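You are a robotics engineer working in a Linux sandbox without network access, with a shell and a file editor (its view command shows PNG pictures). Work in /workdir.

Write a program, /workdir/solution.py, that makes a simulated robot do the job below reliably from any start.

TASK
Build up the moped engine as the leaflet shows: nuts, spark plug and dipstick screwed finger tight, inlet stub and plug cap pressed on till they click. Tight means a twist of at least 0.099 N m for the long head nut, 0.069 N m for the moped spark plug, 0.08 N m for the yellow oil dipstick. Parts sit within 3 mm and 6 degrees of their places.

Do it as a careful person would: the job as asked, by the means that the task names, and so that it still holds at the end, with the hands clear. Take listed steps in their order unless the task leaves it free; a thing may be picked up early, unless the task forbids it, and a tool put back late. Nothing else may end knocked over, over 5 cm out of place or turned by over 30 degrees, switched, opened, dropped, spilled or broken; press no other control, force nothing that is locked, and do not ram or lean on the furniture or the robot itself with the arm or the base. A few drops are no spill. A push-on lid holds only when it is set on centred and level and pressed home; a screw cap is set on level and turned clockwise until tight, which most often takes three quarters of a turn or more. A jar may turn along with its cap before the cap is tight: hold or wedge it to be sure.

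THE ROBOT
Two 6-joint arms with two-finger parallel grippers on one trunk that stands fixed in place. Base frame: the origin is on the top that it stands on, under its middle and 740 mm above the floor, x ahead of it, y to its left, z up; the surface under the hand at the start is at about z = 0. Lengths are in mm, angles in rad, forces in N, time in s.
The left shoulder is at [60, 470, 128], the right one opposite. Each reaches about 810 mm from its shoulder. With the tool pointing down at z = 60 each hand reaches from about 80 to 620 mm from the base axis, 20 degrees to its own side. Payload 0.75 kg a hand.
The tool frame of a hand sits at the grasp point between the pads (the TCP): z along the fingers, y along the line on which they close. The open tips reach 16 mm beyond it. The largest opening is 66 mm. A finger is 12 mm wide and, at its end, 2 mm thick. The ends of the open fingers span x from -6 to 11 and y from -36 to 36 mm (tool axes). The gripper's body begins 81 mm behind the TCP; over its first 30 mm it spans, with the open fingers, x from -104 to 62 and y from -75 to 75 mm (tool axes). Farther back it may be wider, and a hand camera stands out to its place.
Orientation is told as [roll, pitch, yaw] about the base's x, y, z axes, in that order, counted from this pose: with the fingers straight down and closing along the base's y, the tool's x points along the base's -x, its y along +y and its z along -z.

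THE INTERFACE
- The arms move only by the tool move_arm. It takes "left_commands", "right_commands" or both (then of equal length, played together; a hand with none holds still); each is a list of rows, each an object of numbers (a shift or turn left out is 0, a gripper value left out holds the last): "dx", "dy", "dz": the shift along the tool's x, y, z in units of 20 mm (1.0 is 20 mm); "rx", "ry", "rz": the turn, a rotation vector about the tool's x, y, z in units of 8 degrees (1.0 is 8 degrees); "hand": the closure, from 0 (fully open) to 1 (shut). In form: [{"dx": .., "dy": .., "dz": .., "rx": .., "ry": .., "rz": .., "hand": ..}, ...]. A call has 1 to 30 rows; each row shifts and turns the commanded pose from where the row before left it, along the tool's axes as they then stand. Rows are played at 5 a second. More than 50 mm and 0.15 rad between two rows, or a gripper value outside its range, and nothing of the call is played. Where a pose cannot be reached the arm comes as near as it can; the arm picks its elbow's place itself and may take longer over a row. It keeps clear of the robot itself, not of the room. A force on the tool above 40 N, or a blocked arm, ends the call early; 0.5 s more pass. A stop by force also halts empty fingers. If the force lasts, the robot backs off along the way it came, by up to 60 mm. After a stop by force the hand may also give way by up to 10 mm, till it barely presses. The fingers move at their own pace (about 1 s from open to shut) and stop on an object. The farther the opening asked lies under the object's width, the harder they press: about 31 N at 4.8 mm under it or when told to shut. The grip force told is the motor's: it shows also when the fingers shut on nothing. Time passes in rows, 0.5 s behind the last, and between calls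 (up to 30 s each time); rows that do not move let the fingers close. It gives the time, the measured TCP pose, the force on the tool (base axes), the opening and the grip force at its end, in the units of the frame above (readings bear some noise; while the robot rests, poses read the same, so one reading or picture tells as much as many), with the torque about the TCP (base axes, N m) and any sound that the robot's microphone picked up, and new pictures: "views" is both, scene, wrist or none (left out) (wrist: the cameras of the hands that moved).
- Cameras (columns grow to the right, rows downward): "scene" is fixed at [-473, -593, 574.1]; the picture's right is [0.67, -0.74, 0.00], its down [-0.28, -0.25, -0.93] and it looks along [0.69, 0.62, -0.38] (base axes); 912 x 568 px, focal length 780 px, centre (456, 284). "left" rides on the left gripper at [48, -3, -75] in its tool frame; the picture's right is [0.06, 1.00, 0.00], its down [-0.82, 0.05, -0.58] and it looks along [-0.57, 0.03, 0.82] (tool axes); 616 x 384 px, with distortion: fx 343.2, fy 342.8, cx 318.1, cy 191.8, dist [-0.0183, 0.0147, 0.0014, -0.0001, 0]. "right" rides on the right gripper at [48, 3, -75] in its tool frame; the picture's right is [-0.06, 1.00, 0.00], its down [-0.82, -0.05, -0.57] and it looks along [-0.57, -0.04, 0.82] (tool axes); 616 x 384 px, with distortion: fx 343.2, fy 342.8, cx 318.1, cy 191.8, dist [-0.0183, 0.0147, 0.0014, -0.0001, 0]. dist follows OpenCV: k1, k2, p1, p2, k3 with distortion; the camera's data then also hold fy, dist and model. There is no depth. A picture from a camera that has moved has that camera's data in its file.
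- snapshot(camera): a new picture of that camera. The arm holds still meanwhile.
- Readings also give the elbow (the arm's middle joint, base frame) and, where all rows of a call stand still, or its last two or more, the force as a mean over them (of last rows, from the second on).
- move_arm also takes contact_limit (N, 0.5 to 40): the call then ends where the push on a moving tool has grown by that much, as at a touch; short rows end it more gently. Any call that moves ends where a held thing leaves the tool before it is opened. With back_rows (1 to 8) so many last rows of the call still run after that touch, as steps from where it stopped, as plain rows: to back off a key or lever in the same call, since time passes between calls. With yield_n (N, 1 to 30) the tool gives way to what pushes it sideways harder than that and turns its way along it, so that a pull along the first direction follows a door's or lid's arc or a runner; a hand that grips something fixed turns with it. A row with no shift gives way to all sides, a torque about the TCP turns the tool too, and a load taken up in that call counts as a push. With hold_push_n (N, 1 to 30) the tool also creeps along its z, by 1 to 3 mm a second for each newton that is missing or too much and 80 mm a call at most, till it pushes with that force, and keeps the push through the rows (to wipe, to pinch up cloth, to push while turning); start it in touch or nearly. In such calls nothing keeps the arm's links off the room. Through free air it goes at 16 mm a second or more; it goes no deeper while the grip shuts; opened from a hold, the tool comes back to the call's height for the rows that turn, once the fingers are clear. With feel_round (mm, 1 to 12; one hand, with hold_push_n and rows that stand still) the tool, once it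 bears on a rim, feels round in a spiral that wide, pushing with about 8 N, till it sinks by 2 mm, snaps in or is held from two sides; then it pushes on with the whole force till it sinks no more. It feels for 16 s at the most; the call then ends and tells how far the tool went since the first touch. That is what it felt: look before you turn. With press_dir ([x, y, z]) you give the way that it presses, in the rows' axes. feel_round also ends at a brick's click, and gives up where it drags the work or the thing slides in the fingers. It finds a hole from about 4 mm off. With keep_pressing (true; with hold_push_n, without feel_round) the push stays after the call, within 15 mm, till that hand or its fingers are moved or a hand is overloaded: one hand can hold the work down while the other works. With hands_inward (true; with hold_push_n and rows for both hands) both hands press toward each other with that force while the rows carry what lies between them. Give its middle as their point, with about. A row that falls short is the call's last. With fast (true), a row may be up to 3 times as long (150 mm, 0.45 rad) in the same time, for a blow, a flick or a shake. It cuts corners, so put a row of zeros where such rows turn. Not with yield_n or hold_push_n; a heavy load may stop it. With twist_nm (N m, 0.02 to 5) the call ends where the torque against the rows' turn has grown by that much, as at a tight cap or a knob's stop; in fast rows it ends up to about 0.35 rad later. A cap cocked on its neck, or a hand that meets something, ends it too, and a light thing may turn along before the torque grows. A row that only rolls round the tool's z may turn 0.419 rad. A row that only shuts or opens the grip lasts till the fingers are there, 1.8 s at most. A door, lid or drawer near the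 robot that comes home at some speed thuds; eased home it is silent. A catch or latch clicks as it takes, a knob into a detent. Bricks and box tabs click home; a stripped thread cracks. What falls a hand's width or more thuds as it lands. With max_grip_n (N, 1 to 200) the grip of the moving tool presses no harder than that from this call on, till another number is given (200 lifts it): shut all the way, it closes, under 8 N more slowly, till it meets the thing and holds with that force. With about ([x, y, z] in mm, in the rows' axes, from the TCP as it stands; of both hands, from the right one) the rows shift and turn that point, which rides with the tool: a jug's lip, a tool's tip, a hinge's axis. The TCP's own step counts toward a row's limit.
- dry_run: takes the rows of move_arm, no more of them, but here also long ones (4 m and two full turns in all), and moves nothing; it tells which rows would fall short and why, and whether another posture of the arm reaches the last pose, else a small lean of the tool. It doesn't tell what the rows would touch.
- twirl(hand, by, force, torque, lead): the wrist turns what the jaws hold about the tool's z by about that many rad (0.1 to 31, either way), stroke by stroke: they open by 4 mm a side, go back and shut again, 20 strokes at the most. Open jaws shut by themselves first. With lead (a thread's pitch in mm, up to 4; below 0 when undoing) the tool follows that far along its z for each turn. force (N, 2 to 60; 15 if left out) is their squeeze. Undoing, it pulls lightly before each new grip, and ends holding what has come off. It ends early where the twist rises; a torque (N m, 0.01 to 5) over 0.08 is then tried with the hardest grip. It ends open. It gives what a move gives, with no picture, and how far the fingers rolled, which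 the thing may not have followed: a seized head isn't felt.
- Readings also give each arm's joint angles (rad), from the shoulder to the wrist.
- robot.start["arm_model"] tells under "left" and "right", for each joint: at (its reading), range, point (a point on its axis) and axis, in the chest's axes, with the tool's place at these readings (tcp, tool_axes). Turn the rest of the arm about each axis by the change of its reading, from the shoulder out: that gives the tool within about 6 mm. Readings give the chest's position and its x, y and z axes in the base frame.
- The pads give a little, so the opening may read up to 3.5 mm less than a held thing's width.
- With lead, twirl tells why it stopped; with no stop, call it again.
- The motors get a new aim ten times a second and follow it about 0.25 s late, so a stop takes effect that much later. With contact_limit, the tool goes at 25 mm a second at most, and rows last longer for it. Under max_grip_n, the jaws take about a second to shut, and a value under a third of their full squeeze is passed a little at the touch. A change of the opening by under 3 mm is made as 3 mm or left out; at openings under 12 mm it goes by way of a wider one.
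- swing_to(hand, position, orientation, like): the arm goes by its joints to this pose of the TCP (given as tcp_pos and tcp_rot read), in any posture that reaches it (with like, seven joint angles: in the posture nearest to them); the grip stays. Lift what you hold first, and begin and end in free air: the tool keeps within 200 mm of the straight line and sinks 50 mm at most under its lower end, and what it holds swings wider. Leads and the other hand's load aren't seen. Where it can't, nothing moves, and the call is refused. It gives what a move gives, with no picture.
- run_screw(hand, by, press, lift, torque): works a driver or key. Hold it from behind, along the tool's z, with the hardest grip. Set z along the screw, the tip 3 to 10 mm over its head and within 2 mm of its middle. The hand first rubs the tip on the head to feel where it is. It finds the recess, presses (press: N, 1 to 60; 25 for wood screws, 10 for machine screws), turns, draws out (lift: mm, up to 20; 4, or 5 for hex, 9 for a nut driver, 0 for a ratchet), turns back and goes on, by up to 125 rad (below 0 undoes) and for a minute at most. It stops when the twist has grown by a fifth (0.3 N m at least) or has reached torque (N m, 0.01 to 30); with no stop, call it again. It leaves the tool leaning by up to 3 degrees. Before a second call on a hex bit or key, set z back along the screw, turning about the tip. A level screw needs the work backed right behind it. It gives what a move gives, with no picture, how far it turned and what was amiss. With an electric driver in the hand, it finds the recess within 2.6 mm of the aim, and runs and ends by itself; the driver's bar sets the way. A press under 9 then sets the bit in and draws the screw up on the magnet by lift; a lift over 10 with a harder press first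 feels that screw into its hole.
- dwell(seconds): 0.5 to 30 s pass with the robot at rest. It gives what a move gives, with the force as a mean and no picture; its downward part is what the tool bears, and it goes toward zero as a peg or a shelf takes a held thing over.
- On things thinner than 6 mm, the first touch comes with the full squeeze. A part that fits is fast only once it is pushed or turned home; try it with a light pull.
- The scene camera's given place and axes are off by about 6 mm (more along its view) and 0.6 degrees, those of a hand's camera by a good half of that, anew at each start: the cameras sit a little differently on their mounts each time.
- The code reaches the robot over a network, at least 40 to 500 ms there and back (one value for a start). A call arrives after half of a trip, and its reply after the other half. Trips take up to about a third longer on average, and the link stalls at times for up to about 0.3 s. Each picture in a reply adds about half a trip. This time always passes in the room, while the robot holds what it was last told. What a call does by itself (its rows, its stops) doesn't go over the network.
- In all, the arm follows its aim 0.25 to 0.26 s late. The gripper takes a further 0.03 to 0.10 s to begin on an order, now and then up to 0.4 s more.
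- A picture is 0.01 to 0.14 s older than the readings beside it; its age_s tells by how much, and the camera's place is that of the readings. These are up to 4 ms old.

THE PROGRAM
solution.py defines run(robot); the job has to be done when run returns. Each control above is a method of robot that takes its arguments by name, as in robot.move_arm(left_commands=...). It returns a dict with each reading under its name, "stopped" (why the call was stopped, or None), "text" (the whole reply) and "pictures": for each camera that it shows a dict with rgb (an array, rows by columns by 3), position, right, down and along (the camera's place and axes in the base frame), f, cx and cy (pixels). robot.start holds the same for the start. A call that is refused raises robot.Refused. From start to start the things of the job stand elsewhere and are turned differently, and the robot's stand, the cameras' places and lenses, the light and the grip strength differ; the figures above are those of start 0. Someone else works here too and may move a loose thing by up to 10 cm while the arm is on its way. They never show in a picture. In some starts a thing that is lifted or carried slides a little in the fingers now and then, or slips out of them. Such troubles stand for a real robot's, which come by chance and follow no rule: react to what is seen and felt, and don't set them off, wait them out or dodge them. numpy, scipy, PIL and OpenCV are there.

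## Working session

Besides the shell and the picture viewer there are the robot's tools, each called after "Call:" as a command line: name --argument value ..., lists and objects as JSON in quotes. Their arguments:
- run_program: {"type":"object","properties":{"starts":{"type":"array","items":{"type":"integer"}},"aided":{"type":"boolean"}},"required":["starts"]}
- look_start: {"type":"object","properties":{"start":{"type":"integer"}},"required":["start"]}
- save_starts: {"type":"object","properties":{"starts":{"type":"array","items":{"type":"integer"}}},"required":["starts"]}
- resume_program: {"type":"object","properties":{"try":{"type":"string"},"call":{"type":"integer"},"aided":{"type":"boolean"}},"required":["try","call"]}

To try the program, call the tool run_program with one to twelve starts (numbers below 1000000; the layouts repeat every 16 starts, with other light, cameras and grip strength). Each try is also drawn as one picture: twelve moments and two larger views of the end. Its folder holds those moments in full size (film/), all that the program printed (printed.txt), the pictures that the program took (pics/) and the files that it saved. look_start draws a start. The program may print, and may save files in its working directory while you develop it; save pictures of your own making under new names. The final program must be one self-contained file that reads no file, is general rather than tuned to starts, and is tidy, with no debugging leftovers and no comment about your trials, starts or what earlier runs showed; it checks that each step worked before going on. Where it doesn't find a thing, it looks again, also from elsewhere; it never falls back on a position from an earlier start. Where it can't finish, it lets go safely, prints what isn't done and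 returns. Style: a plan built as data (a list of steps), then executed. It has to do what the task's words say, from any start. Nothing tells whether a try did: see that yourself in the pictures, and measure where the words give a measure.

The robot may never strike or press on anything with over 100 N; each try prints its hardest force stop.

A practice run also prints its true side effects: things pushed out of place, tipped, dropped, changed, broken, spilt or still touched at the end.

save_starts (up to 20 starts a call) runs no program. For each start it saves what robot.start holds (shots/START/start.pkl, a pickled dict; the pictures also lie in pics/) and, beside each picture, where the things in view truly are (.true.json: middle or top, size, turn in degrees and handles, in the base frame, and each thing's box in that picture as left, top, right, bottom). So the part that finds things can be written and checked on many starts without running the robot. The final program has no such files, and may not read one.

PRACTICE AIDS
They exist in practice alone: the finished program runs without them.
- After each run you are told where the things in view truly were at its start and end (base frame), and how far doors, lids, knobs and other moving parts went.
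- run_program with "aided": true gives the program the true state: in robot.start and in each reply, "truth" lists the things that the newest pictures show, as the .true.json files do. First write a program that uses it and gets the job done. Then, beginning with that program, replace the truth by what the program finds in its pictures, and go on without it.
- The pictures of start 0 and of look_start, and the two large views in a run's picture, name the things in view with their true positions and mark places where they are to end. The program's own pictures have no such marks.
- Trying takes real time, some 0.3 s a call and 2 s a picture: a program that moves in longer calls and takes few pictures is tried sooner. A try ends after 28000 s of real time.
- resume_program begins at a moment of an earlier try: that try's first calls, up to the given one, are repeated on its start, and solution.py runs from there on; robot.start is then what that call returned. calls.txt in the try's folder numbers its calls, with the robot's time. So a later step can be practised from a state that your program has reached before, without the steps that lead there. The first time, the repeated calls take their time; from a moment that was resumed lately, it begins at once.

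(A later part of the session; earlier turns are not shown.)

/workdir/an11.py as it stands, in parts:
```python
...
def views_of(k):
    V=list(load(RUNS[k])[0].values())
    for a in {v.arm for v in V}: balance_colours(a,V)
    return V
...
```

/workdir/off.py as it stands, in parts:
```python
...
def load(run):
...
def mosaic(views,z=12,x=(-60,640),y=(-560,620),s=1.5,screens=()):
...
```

```bash
cd /workdir && cat src/55_find.py src/60_room.py exp/e3.py an12.py an11.py off.py
```

```text
# ----------------------------------------------------------- finding things

# Colours as the logs of red over green and of blue over green.
TINTS = [("table", -0.15, -0.06), ("grey", 0, 0), ("grey", 0.07, -0.1), ("wood", 0.18, -0.28), ("wood", 0.28, -0.48),
         ("copper", 0.36, -0.37), ("red", 0.6, 0), ("red", 1.1, 0), ("green", -0.22, -0.42), ("yellow", 0.22, -0.75),
         ("yellow", 0.2, -1.3), ("blue", -0.2, 0.25)]
CELL = 2.0
WORK_AREA = (-20, 580), (-640, 620)


class Thing:
    def __init__(self, kind, T):
        self.kind, self.T, self.mounted = kind, T, False

    @property
    def middle(self):
        return apply(self.T, self.kind.shape.middle)


def screens_of(things):
    return [(thing.kind.shape, thing.T) for thing in things]


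def balance_colours(arm, views):
    """Finds the gains that free an arm's camera of its colour cast, from the bare table before the robot."""
    table = np.mgrid[40:200:4, -330:330:4, 0:1].reshape(3, -1).T
    colours = np.concatenate([sample(v.rgb, v.project(table[v.shows(table)])).reshape(-1, 3) for v in views if v.arm is arm])
    tints = np.log((colours[:, ::2] + 1.0) / (colours[:, 1:2] + 1.0))
    red, blue = np.exp(np.array([-0.165, -0.065]) - np.median(tints, axis=0))
    arm.gains = np.float32([red, 1, blue])


@lru_cache(maxsize=48)
def tint_map(view):
    """For each pixel the index of the nearest of TINTS."""
    r, g, b = cv2.split(np.log(cv2.GaussianBlur(view.rgb.astype(np.float32), (0, 0), 0.8) * view.arm.gains + 8))
    return np.argmin([(r - g - u) ** 2 + (b - g - v) ** 2 for _, u, v in TINTS], axis=0).astype(np.uint8)


def colour_mask(view, colour):
    return np.float32([name == colour for name, _, _ in TINTS])[tint_map(view)]


def paint(view, corners, picture, value):
    """Fills the outline of a convex solid, as the view shows it, into the picture."""
    if view.depth(corners).max() > 20:
        outline = cv2.convexHull(view.project(corners).clip(-2e4, 2e4).round().astype(np.int32))
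        cv2.fillConvexPoly(picture, outline, float(value))


class Votes:
    """Level maps of the share of the views that see a colour, leaving out what known things hide."""

    def __init__(self, colour, views, things, area):
        self.views, self.pictures, self.maps = views, [], {}
        self.x, self.y = np.meshgrid(*(np.arange(*span, CELL, dtype=np.float32) for span in area))
        solids = [(999 if thing.kind.colour == colour else corners[:, 2].max(), corners)
                  for thing in things for corners in (apply(thing.T, solid) for solid in thing.kind.shape.solids)]
        solids.sort(key=lambda solid: solid[0])
        for view in views:
            tops = np.full(view.free.shape, -99, np.int16)
            for top, corners in solids:
                paint(view, corners, tops, top)
            tops[view.free == 0] = 999
            self.pictures.append((colour_mask(view, colour).astype(np.uint8), cv2.dilate(tops, np.ones((5, 5)))))

    def at(self, z):
        z = round(z / 4) * 4
        if z not in self.maps:
            total = np.zeros(self.x.shape + (2,), np.float32)
            for view, (coloured, tops) in zip(self.views, self.pictures):
                free = np.uint8(tops < z + 10) * 255
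                picture = cv2.merge([coloured * free, free])
                H = view.K @ view.T[:3, :3].T @ np.c_[X * CELL, Y * CELL, (self.x[0, 0], self.y[0, 0], z) - view.eye]
                seen = cv2.warpPerspective(picture, H, self.x.shape[::-1], flags=cv2.WARP_INVERSE_MAP | cv2.INTER_LINEAR)
                dx, dy, dz = self.x - np.float32(view.eye[0]), self.y - np.float32(view.eye[1]), float(z - view.eye[2])
                ahead = dx * float(view.T[0, 2]) + dy * float(view.T[1, 2]) + dz * float(view.T[2, 2]) > 20
                total += seen * (ahead * (330 ** 2 / (dx * dx + dy * dy + dz * dz + 200 ** 2)) ** 2 / 255)[..., None]
            self.maps[z] = total[..., 0] / (total[..., 1] + 0.1)
        return self.maps[z]


def attitudes(kind):
    """The ways that a kind of thing may lie, each with the middle of its coloured part at the origin."""
    patch = np.concatenate(kind.patches)
    middle = (patch.min(0) + patch.max(0)) / 2
    step = min(20 * DEG, 6 / norm(patch - middle, axis=1).max())
    for tilt, spin in kind.rests:
        period = 2 * np.pi if tilt % 180 else 2 * np.pi / kind.turns if kind.turns else step / 2
        yaws = np.linspace(-period / 2, period / 2, int(period / step) + 1, endpoint=False)
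        for yaw in yaws[np.abs(yaws) <= kind.swing]:
            yield turn(Z, yaw) @ turn(X, tilt * DEG) @ turn(Z, spin * DEG) @ pose(-middle)


def stencil(kind, A):
    """A filter that answers to the outline, from above, of a thing in this attitude."""
    outlines = [apply(A, solid)[:, :2] / CELL for solid in kind.patches]
    half = int(np.abs(np.concatenate(outlines)).max()) + 5
    inside = np.zeros((2 * half + 1,) * 2, np.uint8)
    for outline in outlines:
        cv2.fillConvexPoly(inside, cv2.convexHull(((outline + half) * 16).astype(np.int32)), 1, shift=4)
    disc = cv2.getStructuringElement(cv2.MORPH_ELLIPSE, (9, 9))
    inner, outer = inside - cv2.erode(inside, disc), cv2.dilate(inside, disc) - inside
    return np.float32(inner / inner.sum() - outer / outer.sum())


def best_views(point, views, screens, count=6):
    """The views that show the place best."""
    probes = point + 6 * np.array([X, -X, Y, -Y, Z])
    worth = [view.shows(probes, screens).mean() / norm(view.eye - point) for view in views]
    return [views[i] for i in np.argsort(worth)[::-1][:count] if worth[i] > 1 / 1500]


def slide(shape, T, views, span, screens=()):
    """The level shift of T, by up to span, at which the shape's edges fall on the most contrast."""
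    steps = np.linspace(-span, span, 2 * int(span / 1.6) + 1)
    shifts = np.stack(np.meshgrid(steps, steps, 0.0), -1).reshape(-1, 3)
    score, total = np.zeros(len(shifts)), 1.0
    for view in views:
        edges = Edges(shape, T, view, screens)
        some = slice(None, None, len(edges.uv) // 70 + 1)
        contrast = view.contrast(view.project(edges.points[some] + shifts[:, None]), edges.across[some])
        score += contrast / (contrast + 2.5) @ edges.pixels[some] * some.step
        total += edges.pixels.sum()
    return score.max() / total, pose(shifts[score.argmax()]) @ T


def colour_share(kind, T, views, screens):
    """How much more of the kind's colour the views show on the thing than round about it."""
    sums = np.zeros((2, 2))
    for view in views:
        edges = Edges(kind.shape, T, view, screens)
        own, mask = np.zeros(view.free.shape, np.float32), colour_mask(view, kind.colour)
        for solid in kind.patches:
            paint(view, apply(T, solid), own, 1)
        for side in (2.5, -2.5):
            uv = edges.uv + side * edges.across
            inside, coloured = sample(own, uv), sample(mask, uv)
            sums += [[inside @ coloured, inside.sum()], [(1 - inside) @ coloured, (1 - inside).sum()]]
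    return np.dot((1, -0.5), sums[:, 0] / (sums[:, 1] + 1))


class Sighting:
    """A thing fitted to views from T on. merit tells how well it fits, and weight how much it explains."""

    def __init__(self, kind, T, views, screens, reach=3.0):
        lean = 0.25 if kind.small else 0.02
        spread = (5, 5, 20 * lean + 1, lean, lean, 0.2)
        self.T, quality, pixels = fit(kind.shape, T, views, spread, reach, screens)
        self.merit = quality * (0.25 + 0.75 * colour_share(kind, self.T, views, screens))
        self.weight = (self.merit - 0.2) * pixels
        self.middle = apply(self.T, kind.shape.middle)


def weightiest(kind, poses, views, screens, reach=3.0):
    """The best of the fits that start from these poses, and from the turns that look nearly like it."""
    best = max((Sighting(kind, T, views, screens, reach) for T in poses), key=lambda s: s.weight)
    turned = [best.T @ turn(Z, 2 * np.pi * k / kind.nearly) for k in range(1, kind.nearly // max(kind.turns, 1))]
    return max([best] + [Sighting(kind, T, views, screens, reach) for T in turned], key=lambda s: s.weight)


def find(kind, views, things, area=WORK_AREA, places=5):
    """Sightings of a kind of thing besides the known things, the best first."""
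    votes, screens, guesses, found = Votes(kind.colour, views, things, area), screens_of(things), [], []
    for A in attitudes(kind):
        lowest, kernel = apply(A, kind.shape.corners)[:, 2].min(), stencil(kind, A)
        for floor in kind.floors:
            answer = cv2.filter2D(votes.at(floor - lowest), -1, kernel)
            peaks = np.flatnonzero((answer == cv2.dilate(answer, np.ones((9, 9)))) & (answer > 0.12))
            guesses += [(answer.flat[i], shift(votes.x.flat[i], votes.y.flat[i], floor - lowest), A)
                        for i in peaks[np.argsort(-answer.flat[peaks])[:2 * places]]]
    guesses.sort(key=lambda guess: -guess[0])
    guesses = [guess for guess in guesses if guess[0] > 0.4 * guesses[0][0]]
    size = kind.shape.radius
    while guesses and len(found) < places:
        best, place = guesses[0][0], guesses[0][1][:3, 3]
        here = [norm(P[:2, 3] - place[:2]) < min(size, 30) for _, P, _ in guesses]
        poses = [P @ A for (answer, P, A), near in zip(guesses, here) if near and answer > 0.65 * best][:80]
        guesses = [guess for guess, near in zip(guesses, here) if not near]
        seen_by = best_views(place + Z * (0 if kind.small else kind.height / 2), views, screens)
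        unlike = []
        for _, T in sorted((slide(kind.shape, T, seen_by[:3], min(4 + size / 8, 13), screens) for T in poses), key=lambda s: -s[0]):
            if all(norm(gap(T, U) / np.repeat((7, 0.5), 3)) > 1 for U in unlike):
                unlike.append(T)
        found.append(weightiest(kind, unlike[:5], seen_by, screens))
    found.sort(key=lambda s: -s.merit)
    return [s for i, s in enumerate(found) if all(norm(s.middle - other.middle) > 0.8 * size for other in found[:i])]


def find_leaflet(engine, views):
    screens, T = screens_of([engine]), engine.T @ shift(141, -51)
    views = [view for view in views if view.shows(apply(T, LEAFLET.shape.points), screens).mean() > 0.15]
    return fit(LEAFLET.shape, slide(LEAFLET.shape, T, views, 36, screens)[1], views, (5, 5, 2, 0.01, 0.01, 0.03), 4, screens)[0]


def levelling(things):
    """The change of frame that puts these things, which stand on the table, at z = 0."""
    feet = np.array([thing.T[:3, 3] for thing in things])
    terms = np.r_[np.c_[np.ones(len(feet)), feet[:, :2]], [[0, 200, 0], [0, 0, 50]]]
    height, along_x, along_y = np.linalg.lstsq(terms, np.r_[feet[:, 2], 0, 0], rcond=None)[0]
    return inv(pose(Z * height, exp((along_y, -along_x, 0))))


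# ---------------------------------------------------------- room to move in

HAND_SHAPE = [block(36, 75, -100, -81), block(13.5, 14, -100, -68, x=48.5), block(40, 25, -150, -95, x=-72),
              block(32, 32, -200, -100)]
AMPLE = 25.0


@lru_cache(maxsize=48)
def hand_clouds(opening):
    """Points all over the pieces of the hand, blades first, and the extra room that each piece is given."""
    solids = fingers(opening)
    return [(skin(solid, 2.5), 0) for solid in solids[::2]] + [(skin(solid, 7), 4) for solid in solids[1::2] + HAND_SHAPE]


@lru_cache(maxsize=48)
def hand_shape(opening):
    return Shape([], bulk=fingers(opening) + HAND_SHAPE)


LINK = Shape([], bulk=[rod(40, -30, 330, n=8)])


def arm_shapes(arm):
    """The arm's links and hand as they stand, each with its pose."""
    _, _, (_, shoulder, elbow, _, wrist, _) = chain(arm.hand, arm.q)
    links = [(LINK, frame(a, b - a, np.cross(Z, wrist - shoulder))) for a, b in ((shoulder, elbow), (elbow, wrist))]
    return links + [(hand_shape(round(arm.width)), arm.tool)]


class Space:
    """The table, and shapes (each with its pose) that a hand has to keep clear of."""

    def __init__(self, shapes, table=True):
        solids = [apply(T, solid) for shape, T in shapes for solid in shape.solids]
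        self.faces = [faces @ inv(T) for shape, T in shapes for faces in shape.faces]
        self.low, self.high = np.array([s.min(0) for s in solids]), np.array([s.max(0) for s in solids])
        self.floor = 0 if table else -np.inf

    def clearance(self, T, clouds):
        """How near the clouds come to anything with the tool at T; below zero they cut into it."""
        room = AMPLE
        for cloud, extra in clouds:
            points = T[:3, :3] @ cloud.T + T[:3, 3:]
            low, high = points.min(1), points.max(1)
            room = min(room, low[2] - self.floor - extra)
            apart = np.maximum(self.low - high, low - self.high).max(1)
            for k in np.flatnonzero(apart < max(room + extra, 0)):
                outside = (self.faces[k][:, :3] @ points + self.faces[k][:, 3:]).max(0)
                room = min(room, max(outside.min(), apart[k]) - extra)
        return room


def carried(arm, opening=None):
    """The clouds of the arm's hand and of what it holds."""
    if arm.load:
        return hand_clouds(round(arm.width)) + [(apply(arm.held, arm.load.kind.shape.cloud), 0)]
    return hand_clouds(round(arm.opening if opening is None else opening))


def route(arm, goal, space, clouds):
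    """Stops that take the tool to the goal, clear of everything."""
    start = arm.tool
    ends = [(T, space.clearance(T, clouds)) for T in (start, goal)]

    def clear(A, B):
        count = int(arm.length(A, B) / 12) + 2
        for T in arm.between(A, B, np.arange(1, count + 1) / count):
            needed = min(14, *(room - 1.5 + 0.12 * norm(T[:3, 3] - end[:3, 3]) for end, room in ends))
            q = inverse(arm.hand, inv(arm.base) @ T)
            if q is None or not 0.25 < q[4] < 2.2 or space.clearance(T, clouds) < needed:
                return False
        return True

    def raised(T, z):
        """T lifted toward that height, and drawn in and leant outward where the arm needs it."""
        outward = unit((T[:3, 3] - SHOULDER[arm.hand]) * (1, 1, 0))
        for give in (0, 0.1, 0.2, 0.35, 0.5):
            U = nudge(T, np.r_[Z * max(z - T[2, 3], 0) - outward * give * 60, np.cross(outward, Z) * give])
            if arm.joints(U) is not None:
                return U
        return T

    def ways():
        backed = [[T @ shift(z=-50)] if arm.joints(T @ shift(z=-50)) is not None else [] for T in (start, goal)]
        plain = [[], backed[0], backed[1], backed[0] + backed[1]]
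        for z in (max(start[2, 3], goal[2, 3]), 130, 200, 270, 330):
            up, down = raised(start, z), raised(goal, z)
            plain += [[up], [down], [up, down], backed[0] + [down], [up] + backed[1], [up, arm.home, down]]
        yield from sorted(plain, key=lambda way: sum(arm.length(A, B) + 50 for A, B in zip([start] + way, way + [goal])))
        random = np.random.default_rng(0)
        for _ in range(150):
            via = nudge(arm.between(start, goal, [random.random()])[0], random.normal((0, 0, 90, 0, 0, 0), (80,) * 3 + (0.25,) * 3))
            if arm.joints(via) is not None:
                yield from ([via], [raised(start, via[2, 3]), via], [raised(start, via[2, 3]), via, raised(goal, via[2, 3])])

    for way in ways():
        stops = [T for before, T in zip([start] + way, way) if norm(gap(before, T)) > 1e-6 and norm(gap(T, goal)) > 1e-6] + [goal]
        if all(clear(A, B) for A, B in zip([start] + stops, stops)):
            return stops
    raise Trouble(f"the {arm.hand} hand finds no clear way")
SURVEY={'left':[(250,480,260,0,20),(330,350,280,-40,-15),(380,300,270,-70,15),(250,300,270,0,20),(140,320,250,-50,15),(130,200,260,0,25),(140,130,250,-65,20),(250,130,280,0,20),(350,150,275,-35,8),(250,100,290,20,-20),(300,200,280,50,-5),(350,250,275,-80,0)],
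 'right':[(250,-330,250,0,20),(420,-300,230,0,20),(330,-250,260,50,-15),(380,-180,255,60,10),(350,-140,260,25,10),(250,-120,270,0,20),(140,-130,250,65,20),(130,-170,260,0,25),(140,-320,250,50,15),(250,-100,290,10,-20),(300,-200,260,90,0),(330,-200,260,-50,-5)]}
def run(robot):
    R=Rec(robot)
    try: main(R)
    finally: R.save()
def main(robot):
    arms={}
    for h in SIDE: arms[h]=Arm(robot,h,arms)
    views=[]
    for a in arms.values(): a.anchor(a.home)
    for h,a in arms.items():
        for x,y,z,yaw,pit in SURVEY[h]:
            T=tool_at((x,y,z),yaw*DEG,pit*DEG)
            a.go(T,look=True); views.append(a.view)
        a.go(a.home)
    print(calibrate(arms,views))
    pickle.dump({h:(a.offsets,a.mount,a.told_mount,a.base) for h,a in arms.items()},open('cal.pkl','wb'))
from an11 import *
import json,glob
NAMES={BARREL:'cylinder barrel',HEAD:'cylinder head',BASE_GASKET:'green',HEAD_GASKET:'copper',CAP:'cap',REED:'reed',DIPSTICK:'dipstick',STUB:'stub',PLUG:'spark plug',WASHER:'washer',NUT:'nut'}
def truth(k):
    out=[]
    for f in glob.glob(f'shots/{k}/pics/*.true.json'):
        d=json.load(open(f)); d=d if isinstance(d,list) else d['things']
        for t in d:
            m=t.get('centre')
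            if m is not None and not any(n==t['name'] and norm(np.array(m)-p)<2 for n,p in out): out.append((t['name'],np.array(m,float)))
    return out
def crop(kind,f,V,things,good,size=160):
    T=f[1]; c=apply(T,kind.shape.middle); v=(best_views(c,V,screens_of(things)) or V)[0]; uv=v.project(c); sc=size/2/(max(38,kind.shape.radius*1.1)*v.f/v.depth(c))
    M=np.array([[sc,0,size/2-sc*uv[0]],[0,sc,size/2-sc*uv[1]]]); im=(255*(cv2.warpAffine(v.rgb,M,(size,size),flags=cv2.INTER_CUBIC)/255.)**.7).astype(np.uint8)
    for p in Edges(kind.shape,T,v,screens_of(things)).uv[::3]@M[:,:2].T+M[:,2]: cv2.circle(im,(int(p[0]),int(p[1])),0,(255,0,255))
    im=im[::-1,::-1].copy(); cv2.putText(im,f'{kind.name.split()[-1]} {f[0]*100:.0f}',(2,12),0,.42,(0,255,0) if good else (255,255,0)); return im
if __name__=='__main__':
  for k in map(int,sys.argv[1:]):
    V=views_of(k); things=[Thing(STAND,np.eye(4))]; tr=truth(k); line=[]; crops=[]; t0=time.time()
    for kind,n in ((ENGINE,1),(BOARD,1),(RACK,1),(BARREL,1),(HEAD,1),(BASE_GASKET,1),(HEAD_GASKET,1),(CAP,1),(DIPSTICK,1),(REED,1),(STUB,1),(PLUG,1),(WASHER,4),(NUT,4)):
        r=[(f.merit,f.T) for f in find(kind,V,things,places=2*n+3)]; s=kind.name.split()[-1][:4]+':'
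        for j,f in enumerate(r[:n+1]):
            c=apply(f[1],kind.shape.corners); c=(c.min(0)+c.max(0))/2
            ok=kind not in NAMES or any(NAMES[kind] in nm and norm(c-p)<20 for nm,p in tr)
            if kind in (BARREL,REED,DIPSTICK,NUT): crops.append(crop(kind,f,V,things,j<n))
            s+=('/' if j==n else ',' if j else '')+f'{f[0]*100:.0f}'+('' if ok==(j<n) or kind not in NAMES or kind is CAP else f'!({c[0]:.0f},{c[1]:.0f})')
        line.append(s); things+=[Thing(kind,x[1]) for x in r[:n]]+([Thing(NEXT_JOB,r[0][1]),Thing(LEAFLET,find_leaflet(Thing(ENGINE,r[0][1]),V))] if kind is ENGINE else [])
    st=[t for t in things if t.kind in (ENGINE,BOARD,RACK,BARREL,HEAD)]; L=levelling(st); line.append(str(np.array([(L@t.T)[2,3] for t in st+[t for t in things if t.kind in(BASE_GASKET,PLUG,WASHER,NUT)]]).round(1)))
    print(k,f'{time.time()-t0:.0f}s',' '.join(line),flush=True)
    cv2.imwrite(f'/tmp/crops{k}.png',np.hstack((crops+[crops[0]*0]*11)[:11])[:,:,::-1])
    pickle.dump([(t.kind.name,t.T) for t in things],open(f'/tmp/things{k}.pkl','wb'))
from off import *
import sys,time
RUNS=[f'011_start{i}' for i in range(8)]+[f'012_start{i}' for i in range(8,16)]
def views_of(k):
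    V=list(load(RUNS[k])[0].values())
    for a in {v.arm for v in V}: balance_colours(a,V)
    return V
def show(r): return ' | '.join(f"{m:.2f}(q{q:.2f} a{s:.2f}) {T[0,3]:.0f},{T[1,3]:.0f},{T[2,3]:.1f} y{yaw_of(T)/DEG:.0f} t{np.arccos(min(T[2,2],1))/DEG:.0f}" for m,T,q,s in r)
if __name__=='__main__':
  for k in map(int,sys.argv[1:]):
    V=views_of(k); things=[]
    print('layout',k,[a.gains for a in {v.arm for v in V}])
    for kind,n in ((ENGINE,1),(BOARD,1),(OTHER_BOARD,1),(RACK,1),(BARREL,1),(HEAD,1),(BASE_GASKET,1),(HEAD_GASKET,1),(CAP,1),(REED,1),(DIPSTICK,1),(STUB,1),(PLUG,1),(WASHER,4),(NUT,4)):
        t=time.time(); r=find(kind,V,things,places=n+2); print(f'{kind.name[:12]:12} {time.time()-t:.1f}s',show(r))
        things+=[Thing(kind,x[1]) for x in r[:n]]
"""offline: rebuild Views from a run's log"""
import pickle, numpy as np, cv2
from lib import *
import lib
np.set_printoptions(suppress=True,linewidth=200,precision=2)
class Fake:
    def __init__(s,start): s.start=start
def load(run):
    log=pickle.load(open(f'/workdir/runs/{run}/log.pkl','rb')); cal=pickle.load(open(f'/workdir/runs/{run}/cal.pkl','rb'))
    r=Fake(log[0][2]); arms={}
    for h in SIDE:
        a=arms[h]=Arm(r,h,arms); a.offsets,a.mount,a.told_mount=cal[h][:3]; a.base=cal[h][3] if len(cal[h])>3 else np.eye(4)
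    V={}
    for i,(n,kw,rep) in enumerate(log[1:],1):
        for h,p in rep.get('pictures',{}).items():
            if h in arms:
                a=arms[h]; a.read(rep); a.q=joints_near(h,camera_pose(p)@inv(a.told_mount),a.q); V[i]=View(a,p)
    return V,log
def tri(obs):
    """obs: (view,u,v) in rot180 raw picture coords"""
    A=np.zeros((3,3));b=np.zeros(3)
    for v,x,y in obs:
        d=v.rays([615-x,383-y]); M=np.eye(3)-np.outer(d,d); A+=M; b+=M@v.eye
    P=np.linalg.solve(A,b)
    return P,max(norm(v.project(P)-[615-x,383-y]) for v,x,y in obs)
def draw(items,views,out='/tmp/m.png',cols=3,size=600,pad=1.25,screens=(),both=False,rot=True,half=None):
    """items: list of (shape,T); crop round first"""
    tiles=[]
    for v in views:
        uv=v.project(apply(items[0][1],items[0][0].corners)); lo,hi=np.clip(uv.min(0),0,v.size),np.clip(uv.max(0),0,v.size)
        c=(lo+hi)/2; h=half or max((hi-lo).max()/2*pad,20); s=size/2/h
        M=np.array([[s,0,size/2-s*c[0]],[0,s,size/2-s*c[1]]])
        im=cv2.warpAffine(v.rgb,M,(size,size),flags=cv2.INTER_CUBIC); im=(255*(im/255.)**0.7).astype(np.uint8)
        if both: tiles.append(im[::-1,::-1].copy() if rot else im.copy())
        for k,(sh,T) in enumerate(items):
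            e=Edges(sh,T,v,screens)
            for p in e.uv@M[:,:2].T+M[:,2]:
                cv2.circle(im,(int(p[0]*16),int(p[1]*16)),8,[(255,0,255),(0,255,255),(255,255,0)][k%3],-1,cv2.LINE_AA,4)
        tiles.append(im[::-1,::-1].copy() if rot else im)
    while len(tiles)%cols: tiles.append(tiles[0]*0)
    cv2.imwrite(out,np.vstack([np.hstack(tiles[i:i+cols]) for i in range(0,len(tiles),cols)])[:,:,::-1])
def merit(shape,T,views):
    a=b=0
    for v in views:
        e=Edges(shape,T,v)
        if len(e.uv)==0: continue
        g=e.profile(np.zeros(1))[:,0]; a+=(e.pixels*np.log1p(g/1.5)).sum(); b+=e.pixels.sum()
    return a/b
def tune(make,P,sets,spread,rounds=2,span=1.5,fixed=()):
    """sets: list of [T,views]"""
    for r in range(rounds):
        for s in sets: s[0],q,n=fit(make(**P),s[0],s[1],spread,reach=4 if r==0 else 1.5)
        for k in P:
            if k in fixed: continue
            vals=P[k]+np.linspace(-1,1,11)*span/(r+1)
            sc=[]
            for x in vals:
                try: sh=make(**{**P,k:x}); sc.append(sum(merit(sh,*s) for s in sets))
                except Exception: sc.append(-1)
            P[k]=round(float(vals[np.argmax(sc)]),2)
    for s in sets:
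        s[0],q,n=fit(make(**P),s[0],s[1],spread,reach=1.5); print('pose',s[0][:3,3],'yaw',round(yaw_of(s[0])/DEG,1),'z',s[0][:3,2],'q',round(q,2),int(n))
    print(P); return P
import inspect
def defaults(make): return {k:p.default for k,p in inspect.signature(make).parameters.items()}
def mosaic(views,z=12,x=(-60,640),y=(-560,620),s=1.5,screens=()):
    xs=np.arange(x[1],x[0],-1/s); ys=np.arange(y[1],y[0],-1/s)
    P=np.stack(np.broadcast_arrays(xs[:,None],ys[None,:],z),-1).astype(float)
    best=np.full(P.shape[:2],1e9); im=np.zeros(P.shape,np.uint8); cnt=np.zeros(P.shape[:2])
    for v in views:
        uv=v.project(P).astype(np.float32); ok=(cv2.remap(v.free,uv,None,cv2.INTER_NEAREST)>0)&(v.depth(P)>20)
        d=norm(P-v.eye,axis=-1); cnt+=ok&(d<500); m=ok&(d*d/(v.eye[2]-z)<best); best[m]=(d*d/(v.eye[2]-z))[m]; im[m]=cv2.remap(v.rgb,uv,None,cv2.INTER_LINEAR)[m]
    im=(255*(im/255.)**0.75).astype(np.uint8)
    for g in range(0,x[1],100): 
        r=int((x[1]-g)*s); im[r:r+1,::3]=255; cv2.putText(im,str(g),(2,r-2),0,.45,(255,255,0))
    for g in range(-500,y[1],100):
        c=int((y[1]-g)*s)
        if 0<=c<im.shape[1]: im[::3,c]=255; cv2.putText(im,str(g),(c+2,12),0,.45,(255,255,0))
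    return im,cnt
```

```bash
cd /workdir && python3 -c "
import cv2,numpy as np
im=np.vstack([cv2.imread(f'/tmp/crops{k}.png') for k in (0,1,9,11,12,15)])
cv2.imwrite('/tmp/m.png',im); print(im.shape)"
```

```text
(960, 1760, 3)
```

View /tmp/m.png

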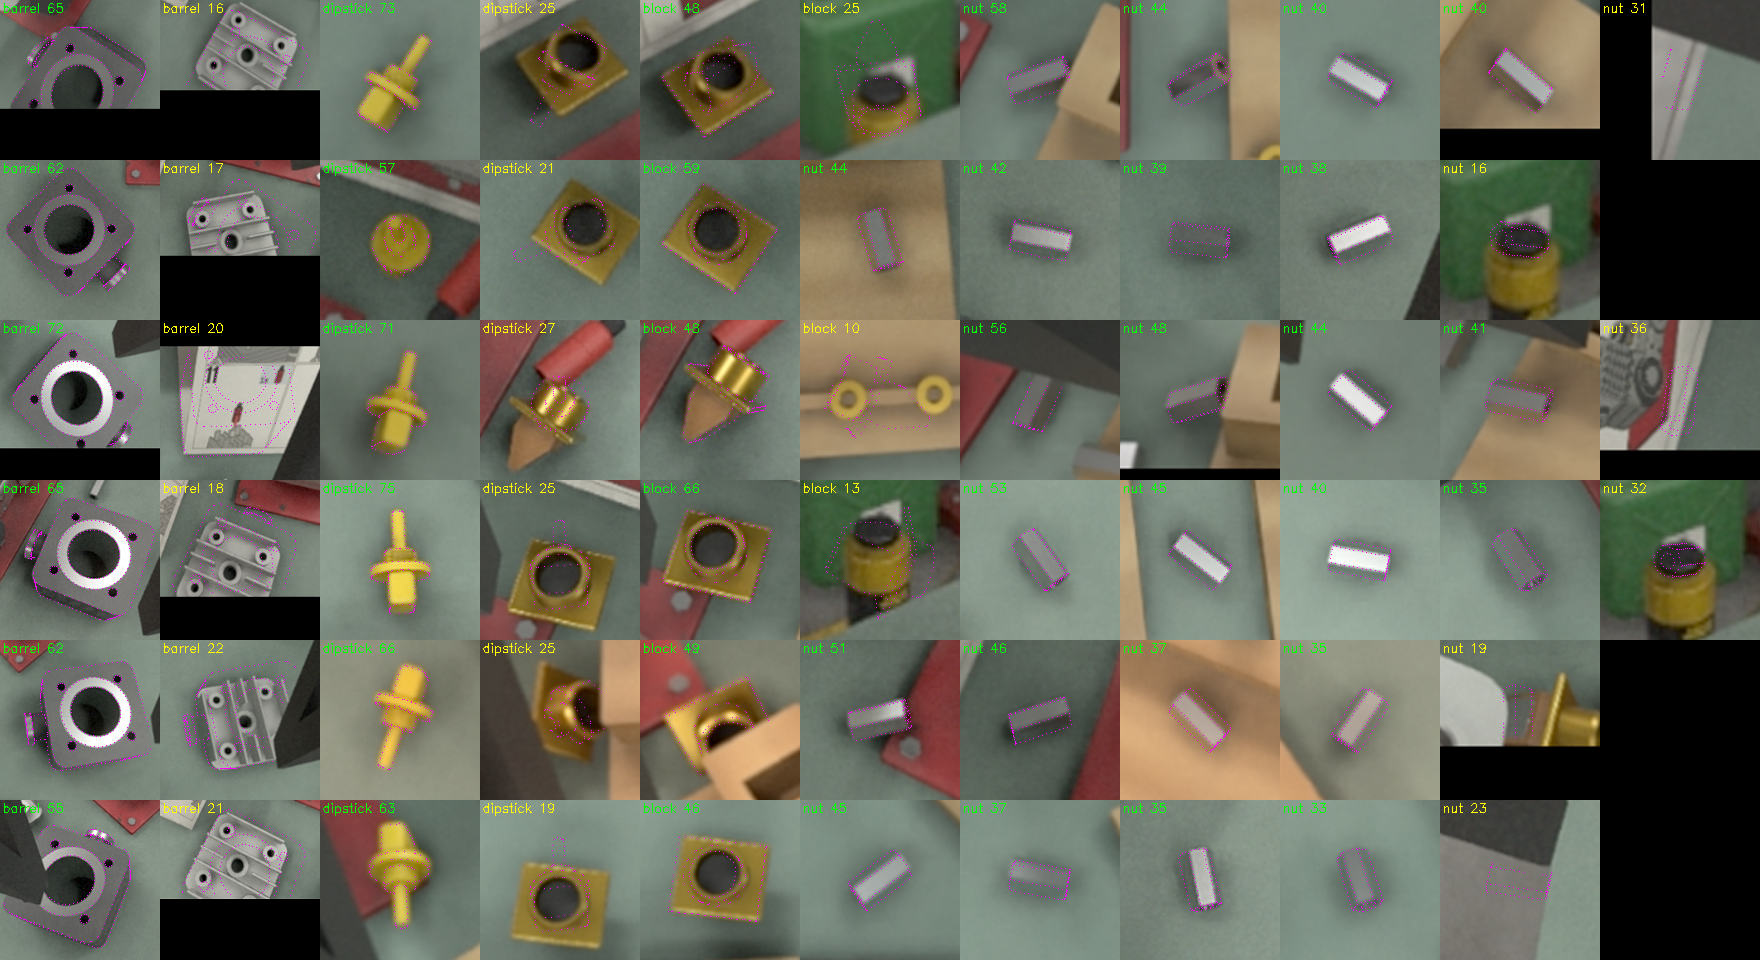

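View /workdir/start0/pics/000_scene.png

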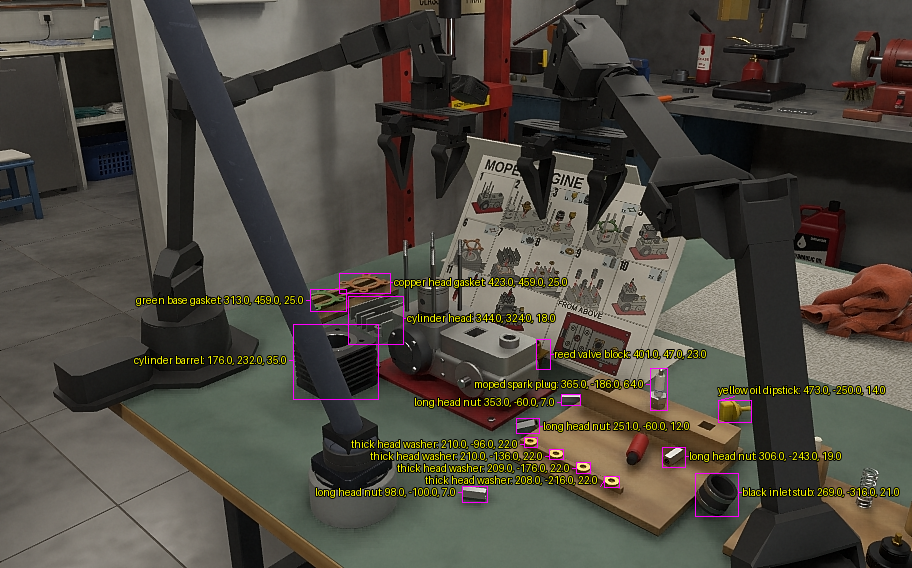

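```bash
cd /workdir && cat > an13.py <<'E'
from an11 import *
ims=[]
for k in map(int,sys.argv[1:]):
    V=views_of(k); im,_=mosaic(V,z=12,x=(-20,580),y=(-520,560),s=0.85); cv2.putText(im,str(k),(30,im.shape[0]-10),0,1,(255,255,255),2); ims.append(im)
while len(ims)%2: ims.append(ims[0]*0)
cv2.imwrite('/tmp/m.png',np.vstack([np.hstack(ims[i:i+2]) for i in range(0,len(ims),2)])[:,:,::-1])
E
python3 an13.py 0 1 9 12; python3 - <<'E'
import pickle,numpy as np
np.set_printoptions(suppress=True,precision=0,linewidth=200)
for k in range(16):
    th=pickle.load(open(f'/tmp/things{k}.pkl','rb'))
    s=''
    for n,T in th:
        if n in('robot\'s stand','job next door','leaflet','washer','spark plug') or 'gasket' in n and 'rack' not in n: continue
        s+=f"{n.split()[-1][:4]}({T[0,3]:.0f},{T[1,3]:.0f}"+(f" y{np.degrees(np.arctan2(T[1,0],T[0,0])):.0f}" if n in('engine','barrel','cylinder head','parts board','gasket rack') else f" t{np.degrees(np.arccos(T[2,2])):.0f}")+") "
    print(k,s)
E
```

```text
0 engi(294,153 y0) boar(288,-186 y-1) rack(367,458 y0) barr(165,231 y-91) head(343,323 y-5) cap(307,-198 t91) dips(491,-265 t89) bloc(400,46 t180) stub(265,-311 t20) nut(343,-51 t87) nut(245,-50 t64) nut(89,-89 t95) nut(292,-243 t84) 
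1 engi(293,110 y1) boar(307,-233 y1) rack(395,447 y7) barr(153,235 y138) head(319,272 y26) cap(427,-113 t89) dips(406,-71 t178) bloc(135,-85 t1) stub(175,-238 t1) nut(306,-313 t86) nut(131,122 t89) nut(142,-1 t92) nut(131,72 t87) 
2 engi(292,104 y0) boar(305,-261 y1) rack(322,437 y-9) barr(166,292 y-96) head(325,283 y-16) cap(399,-139 t88) dips(352,-258 t89) bloc(176,-166 t1) stub(276,-156 t0) nut(183,-337 t88) nut(244,-316 t86) nut(126,133 t93) nut(209,-94 t90) 
3 engi(298,101 y-1) boar(303,-243 y-1) rack(425,358 y-23) barr(142,230 y88) head(143,84 y12) cap(144,-45 t90) dips(152,-103 t90) bloc(398,29 t2) stub(336,-97 t0) nut(232,-104 t88) nut(168,-370 t89) nut(113,-177 t89) nut(323,-354 t91) 
4 engi(294,105 y0) boar(306,-239 y0) rack(399,422 y5) barr(127,212 y158) head(313,280 y-74) cap(488,-258 t91) dips(328,-84 t90) bloc(337,-260 t2) stub(210,-89 t0) nut(484,-212 t80) nut(493,-284 t92) nut(397,21 t89) nut(91,-175 t89) 
5 engi(293,154 y0) boar(310,-194 y1) rack(438,441 y35) barr(137,103 y-131) head(209,333 y-80) cap(157,-110 t89) dips(488,-250 t89) bloc(331,-277 t2) stub(214,-19 t16) nut(205,-285 t90) nut(381,-51 t93) nut(402,27 t91) nut(348,-153 t92) 
6 engi(297,103 y0) boar(305,-250 y0) rack(318,400 y4) barr(74,207 y17) head(323,259 y-14) cap(274,-298 t91) dips(339,-325 t88) bloc(139,-134 t1) stub(361,-95 t1) nut(477,-166 t82) nut(330,-88 t91) nut(277,-121 t87) nut(482,-230 t93) 
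7 engi(288,206 y0) boar(281,-145 y1) rack(252,552 y-15) barr(349,393 y84) head(161,281 y-16) cap(151,-102 t90) dips(395,-243 t88) bloc(384,146 t1) stub(135,-247 t2) nut(29,114 t89) nut(113,70 t90) nut(301,-158 t92) nut(296,-140 t91) 
8 engi(295,104 y0) boar(307,-240 y0) rack(282,443 y19) barr(203,255 y-148) head(366,278 y-5) cap(426,-350 t87) dips(370,-67 t89) bloc(387,42 t1) stub(172,-207 t2) nut(252,-230 t87) nut(394,-8 t85) nut(39,-236 t98) nut(467,-395 t93) 
9 engi(288,203 y0) boar(298,-142 y0) rack(351,517 y-7) barr(71,158 y76) head(316,380 y-10) cap(197,66 t91) dips(476,-179 t89) bloc(186,112 t73) stub(160,-64 t0) nut(349,7 t92) nut(373,-6 t62) nut(89,-124 t91) nut(325,-57 t88) 
10 engi(298,108 y1) boar(311,-235 y1) rack(377,453 y-8) barr(120,174 y-123) head(280,272 y-19) cap(429,-54 t92) dips(348,-268 t92) bloc(462,-332 t1) stub(168,-80 t2) nut(314,-107 t55) nut(393,-84 t90) nut(51,-51 t90) nut(143,-13 t91) 
11 engi(289,103 y-0) boar(306,-235 y2) rack(342,404 y7) barr(134,60 y-84) head(349,254 y-8) cap(148,-254 t90) dips(494,-302 t89) bloc(375,-76 t1) stub(318,-237 t2) nut(504,-359 t85) nut(232,-385 t92) nut(104,-116 t91) nut(167,-52 t94) 
12 engi(292,201 y0) boar(295,-134 y0) rack(271,546 y15) barr(121,258 y-34) head(301,382 y17) cap(119,-24 t92) dips(113,-114 t90) bloc(365,23 t63) stub(303,15 t19) nut(385,264 t71) nut(382,197 t88) nut(327,-116 t91) nut(425,-179 t84) 
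13 engi(294,106 y1) boar(306,-236 y0) rack(269,437 y1) barr(102,294 y-27) head(255,278 y-69) cap(476,-220 t87) dips(197,-308 t90) bloc(134,-52 t3) stub(315,-98 t0) nut(51,-106 t94) nut(313,-172 t90) nut(190,-87 t92) nut(112,147 t89) 
14 engi(299,201 y-1) boar(280,-113 y2) rack(319,542 y-5) barr(102,242 y10) head(266,373 y88) cap(431,-50 t89) dips(343,9 t89) bloc(298,-244 t1) stub(295,-66 t9) nut(371,119 t95) nut(245,-126 t90) nut(99,-291 t88) nut(139,74 t93) 
15 engi(298,148 y-0) boar(305,-194 y-1) rack(354,469 y-14) barr(213,316 y-156) head(368,318 y-3) cap(193,-274 t88) dips(349,-54 t88) bloc(447,-271 t2) stub(274,-253 t1) nut(143,-372 t91) nut(167,-103 t91) nut(173,57 t92) nut(122,-44 t91) 
```

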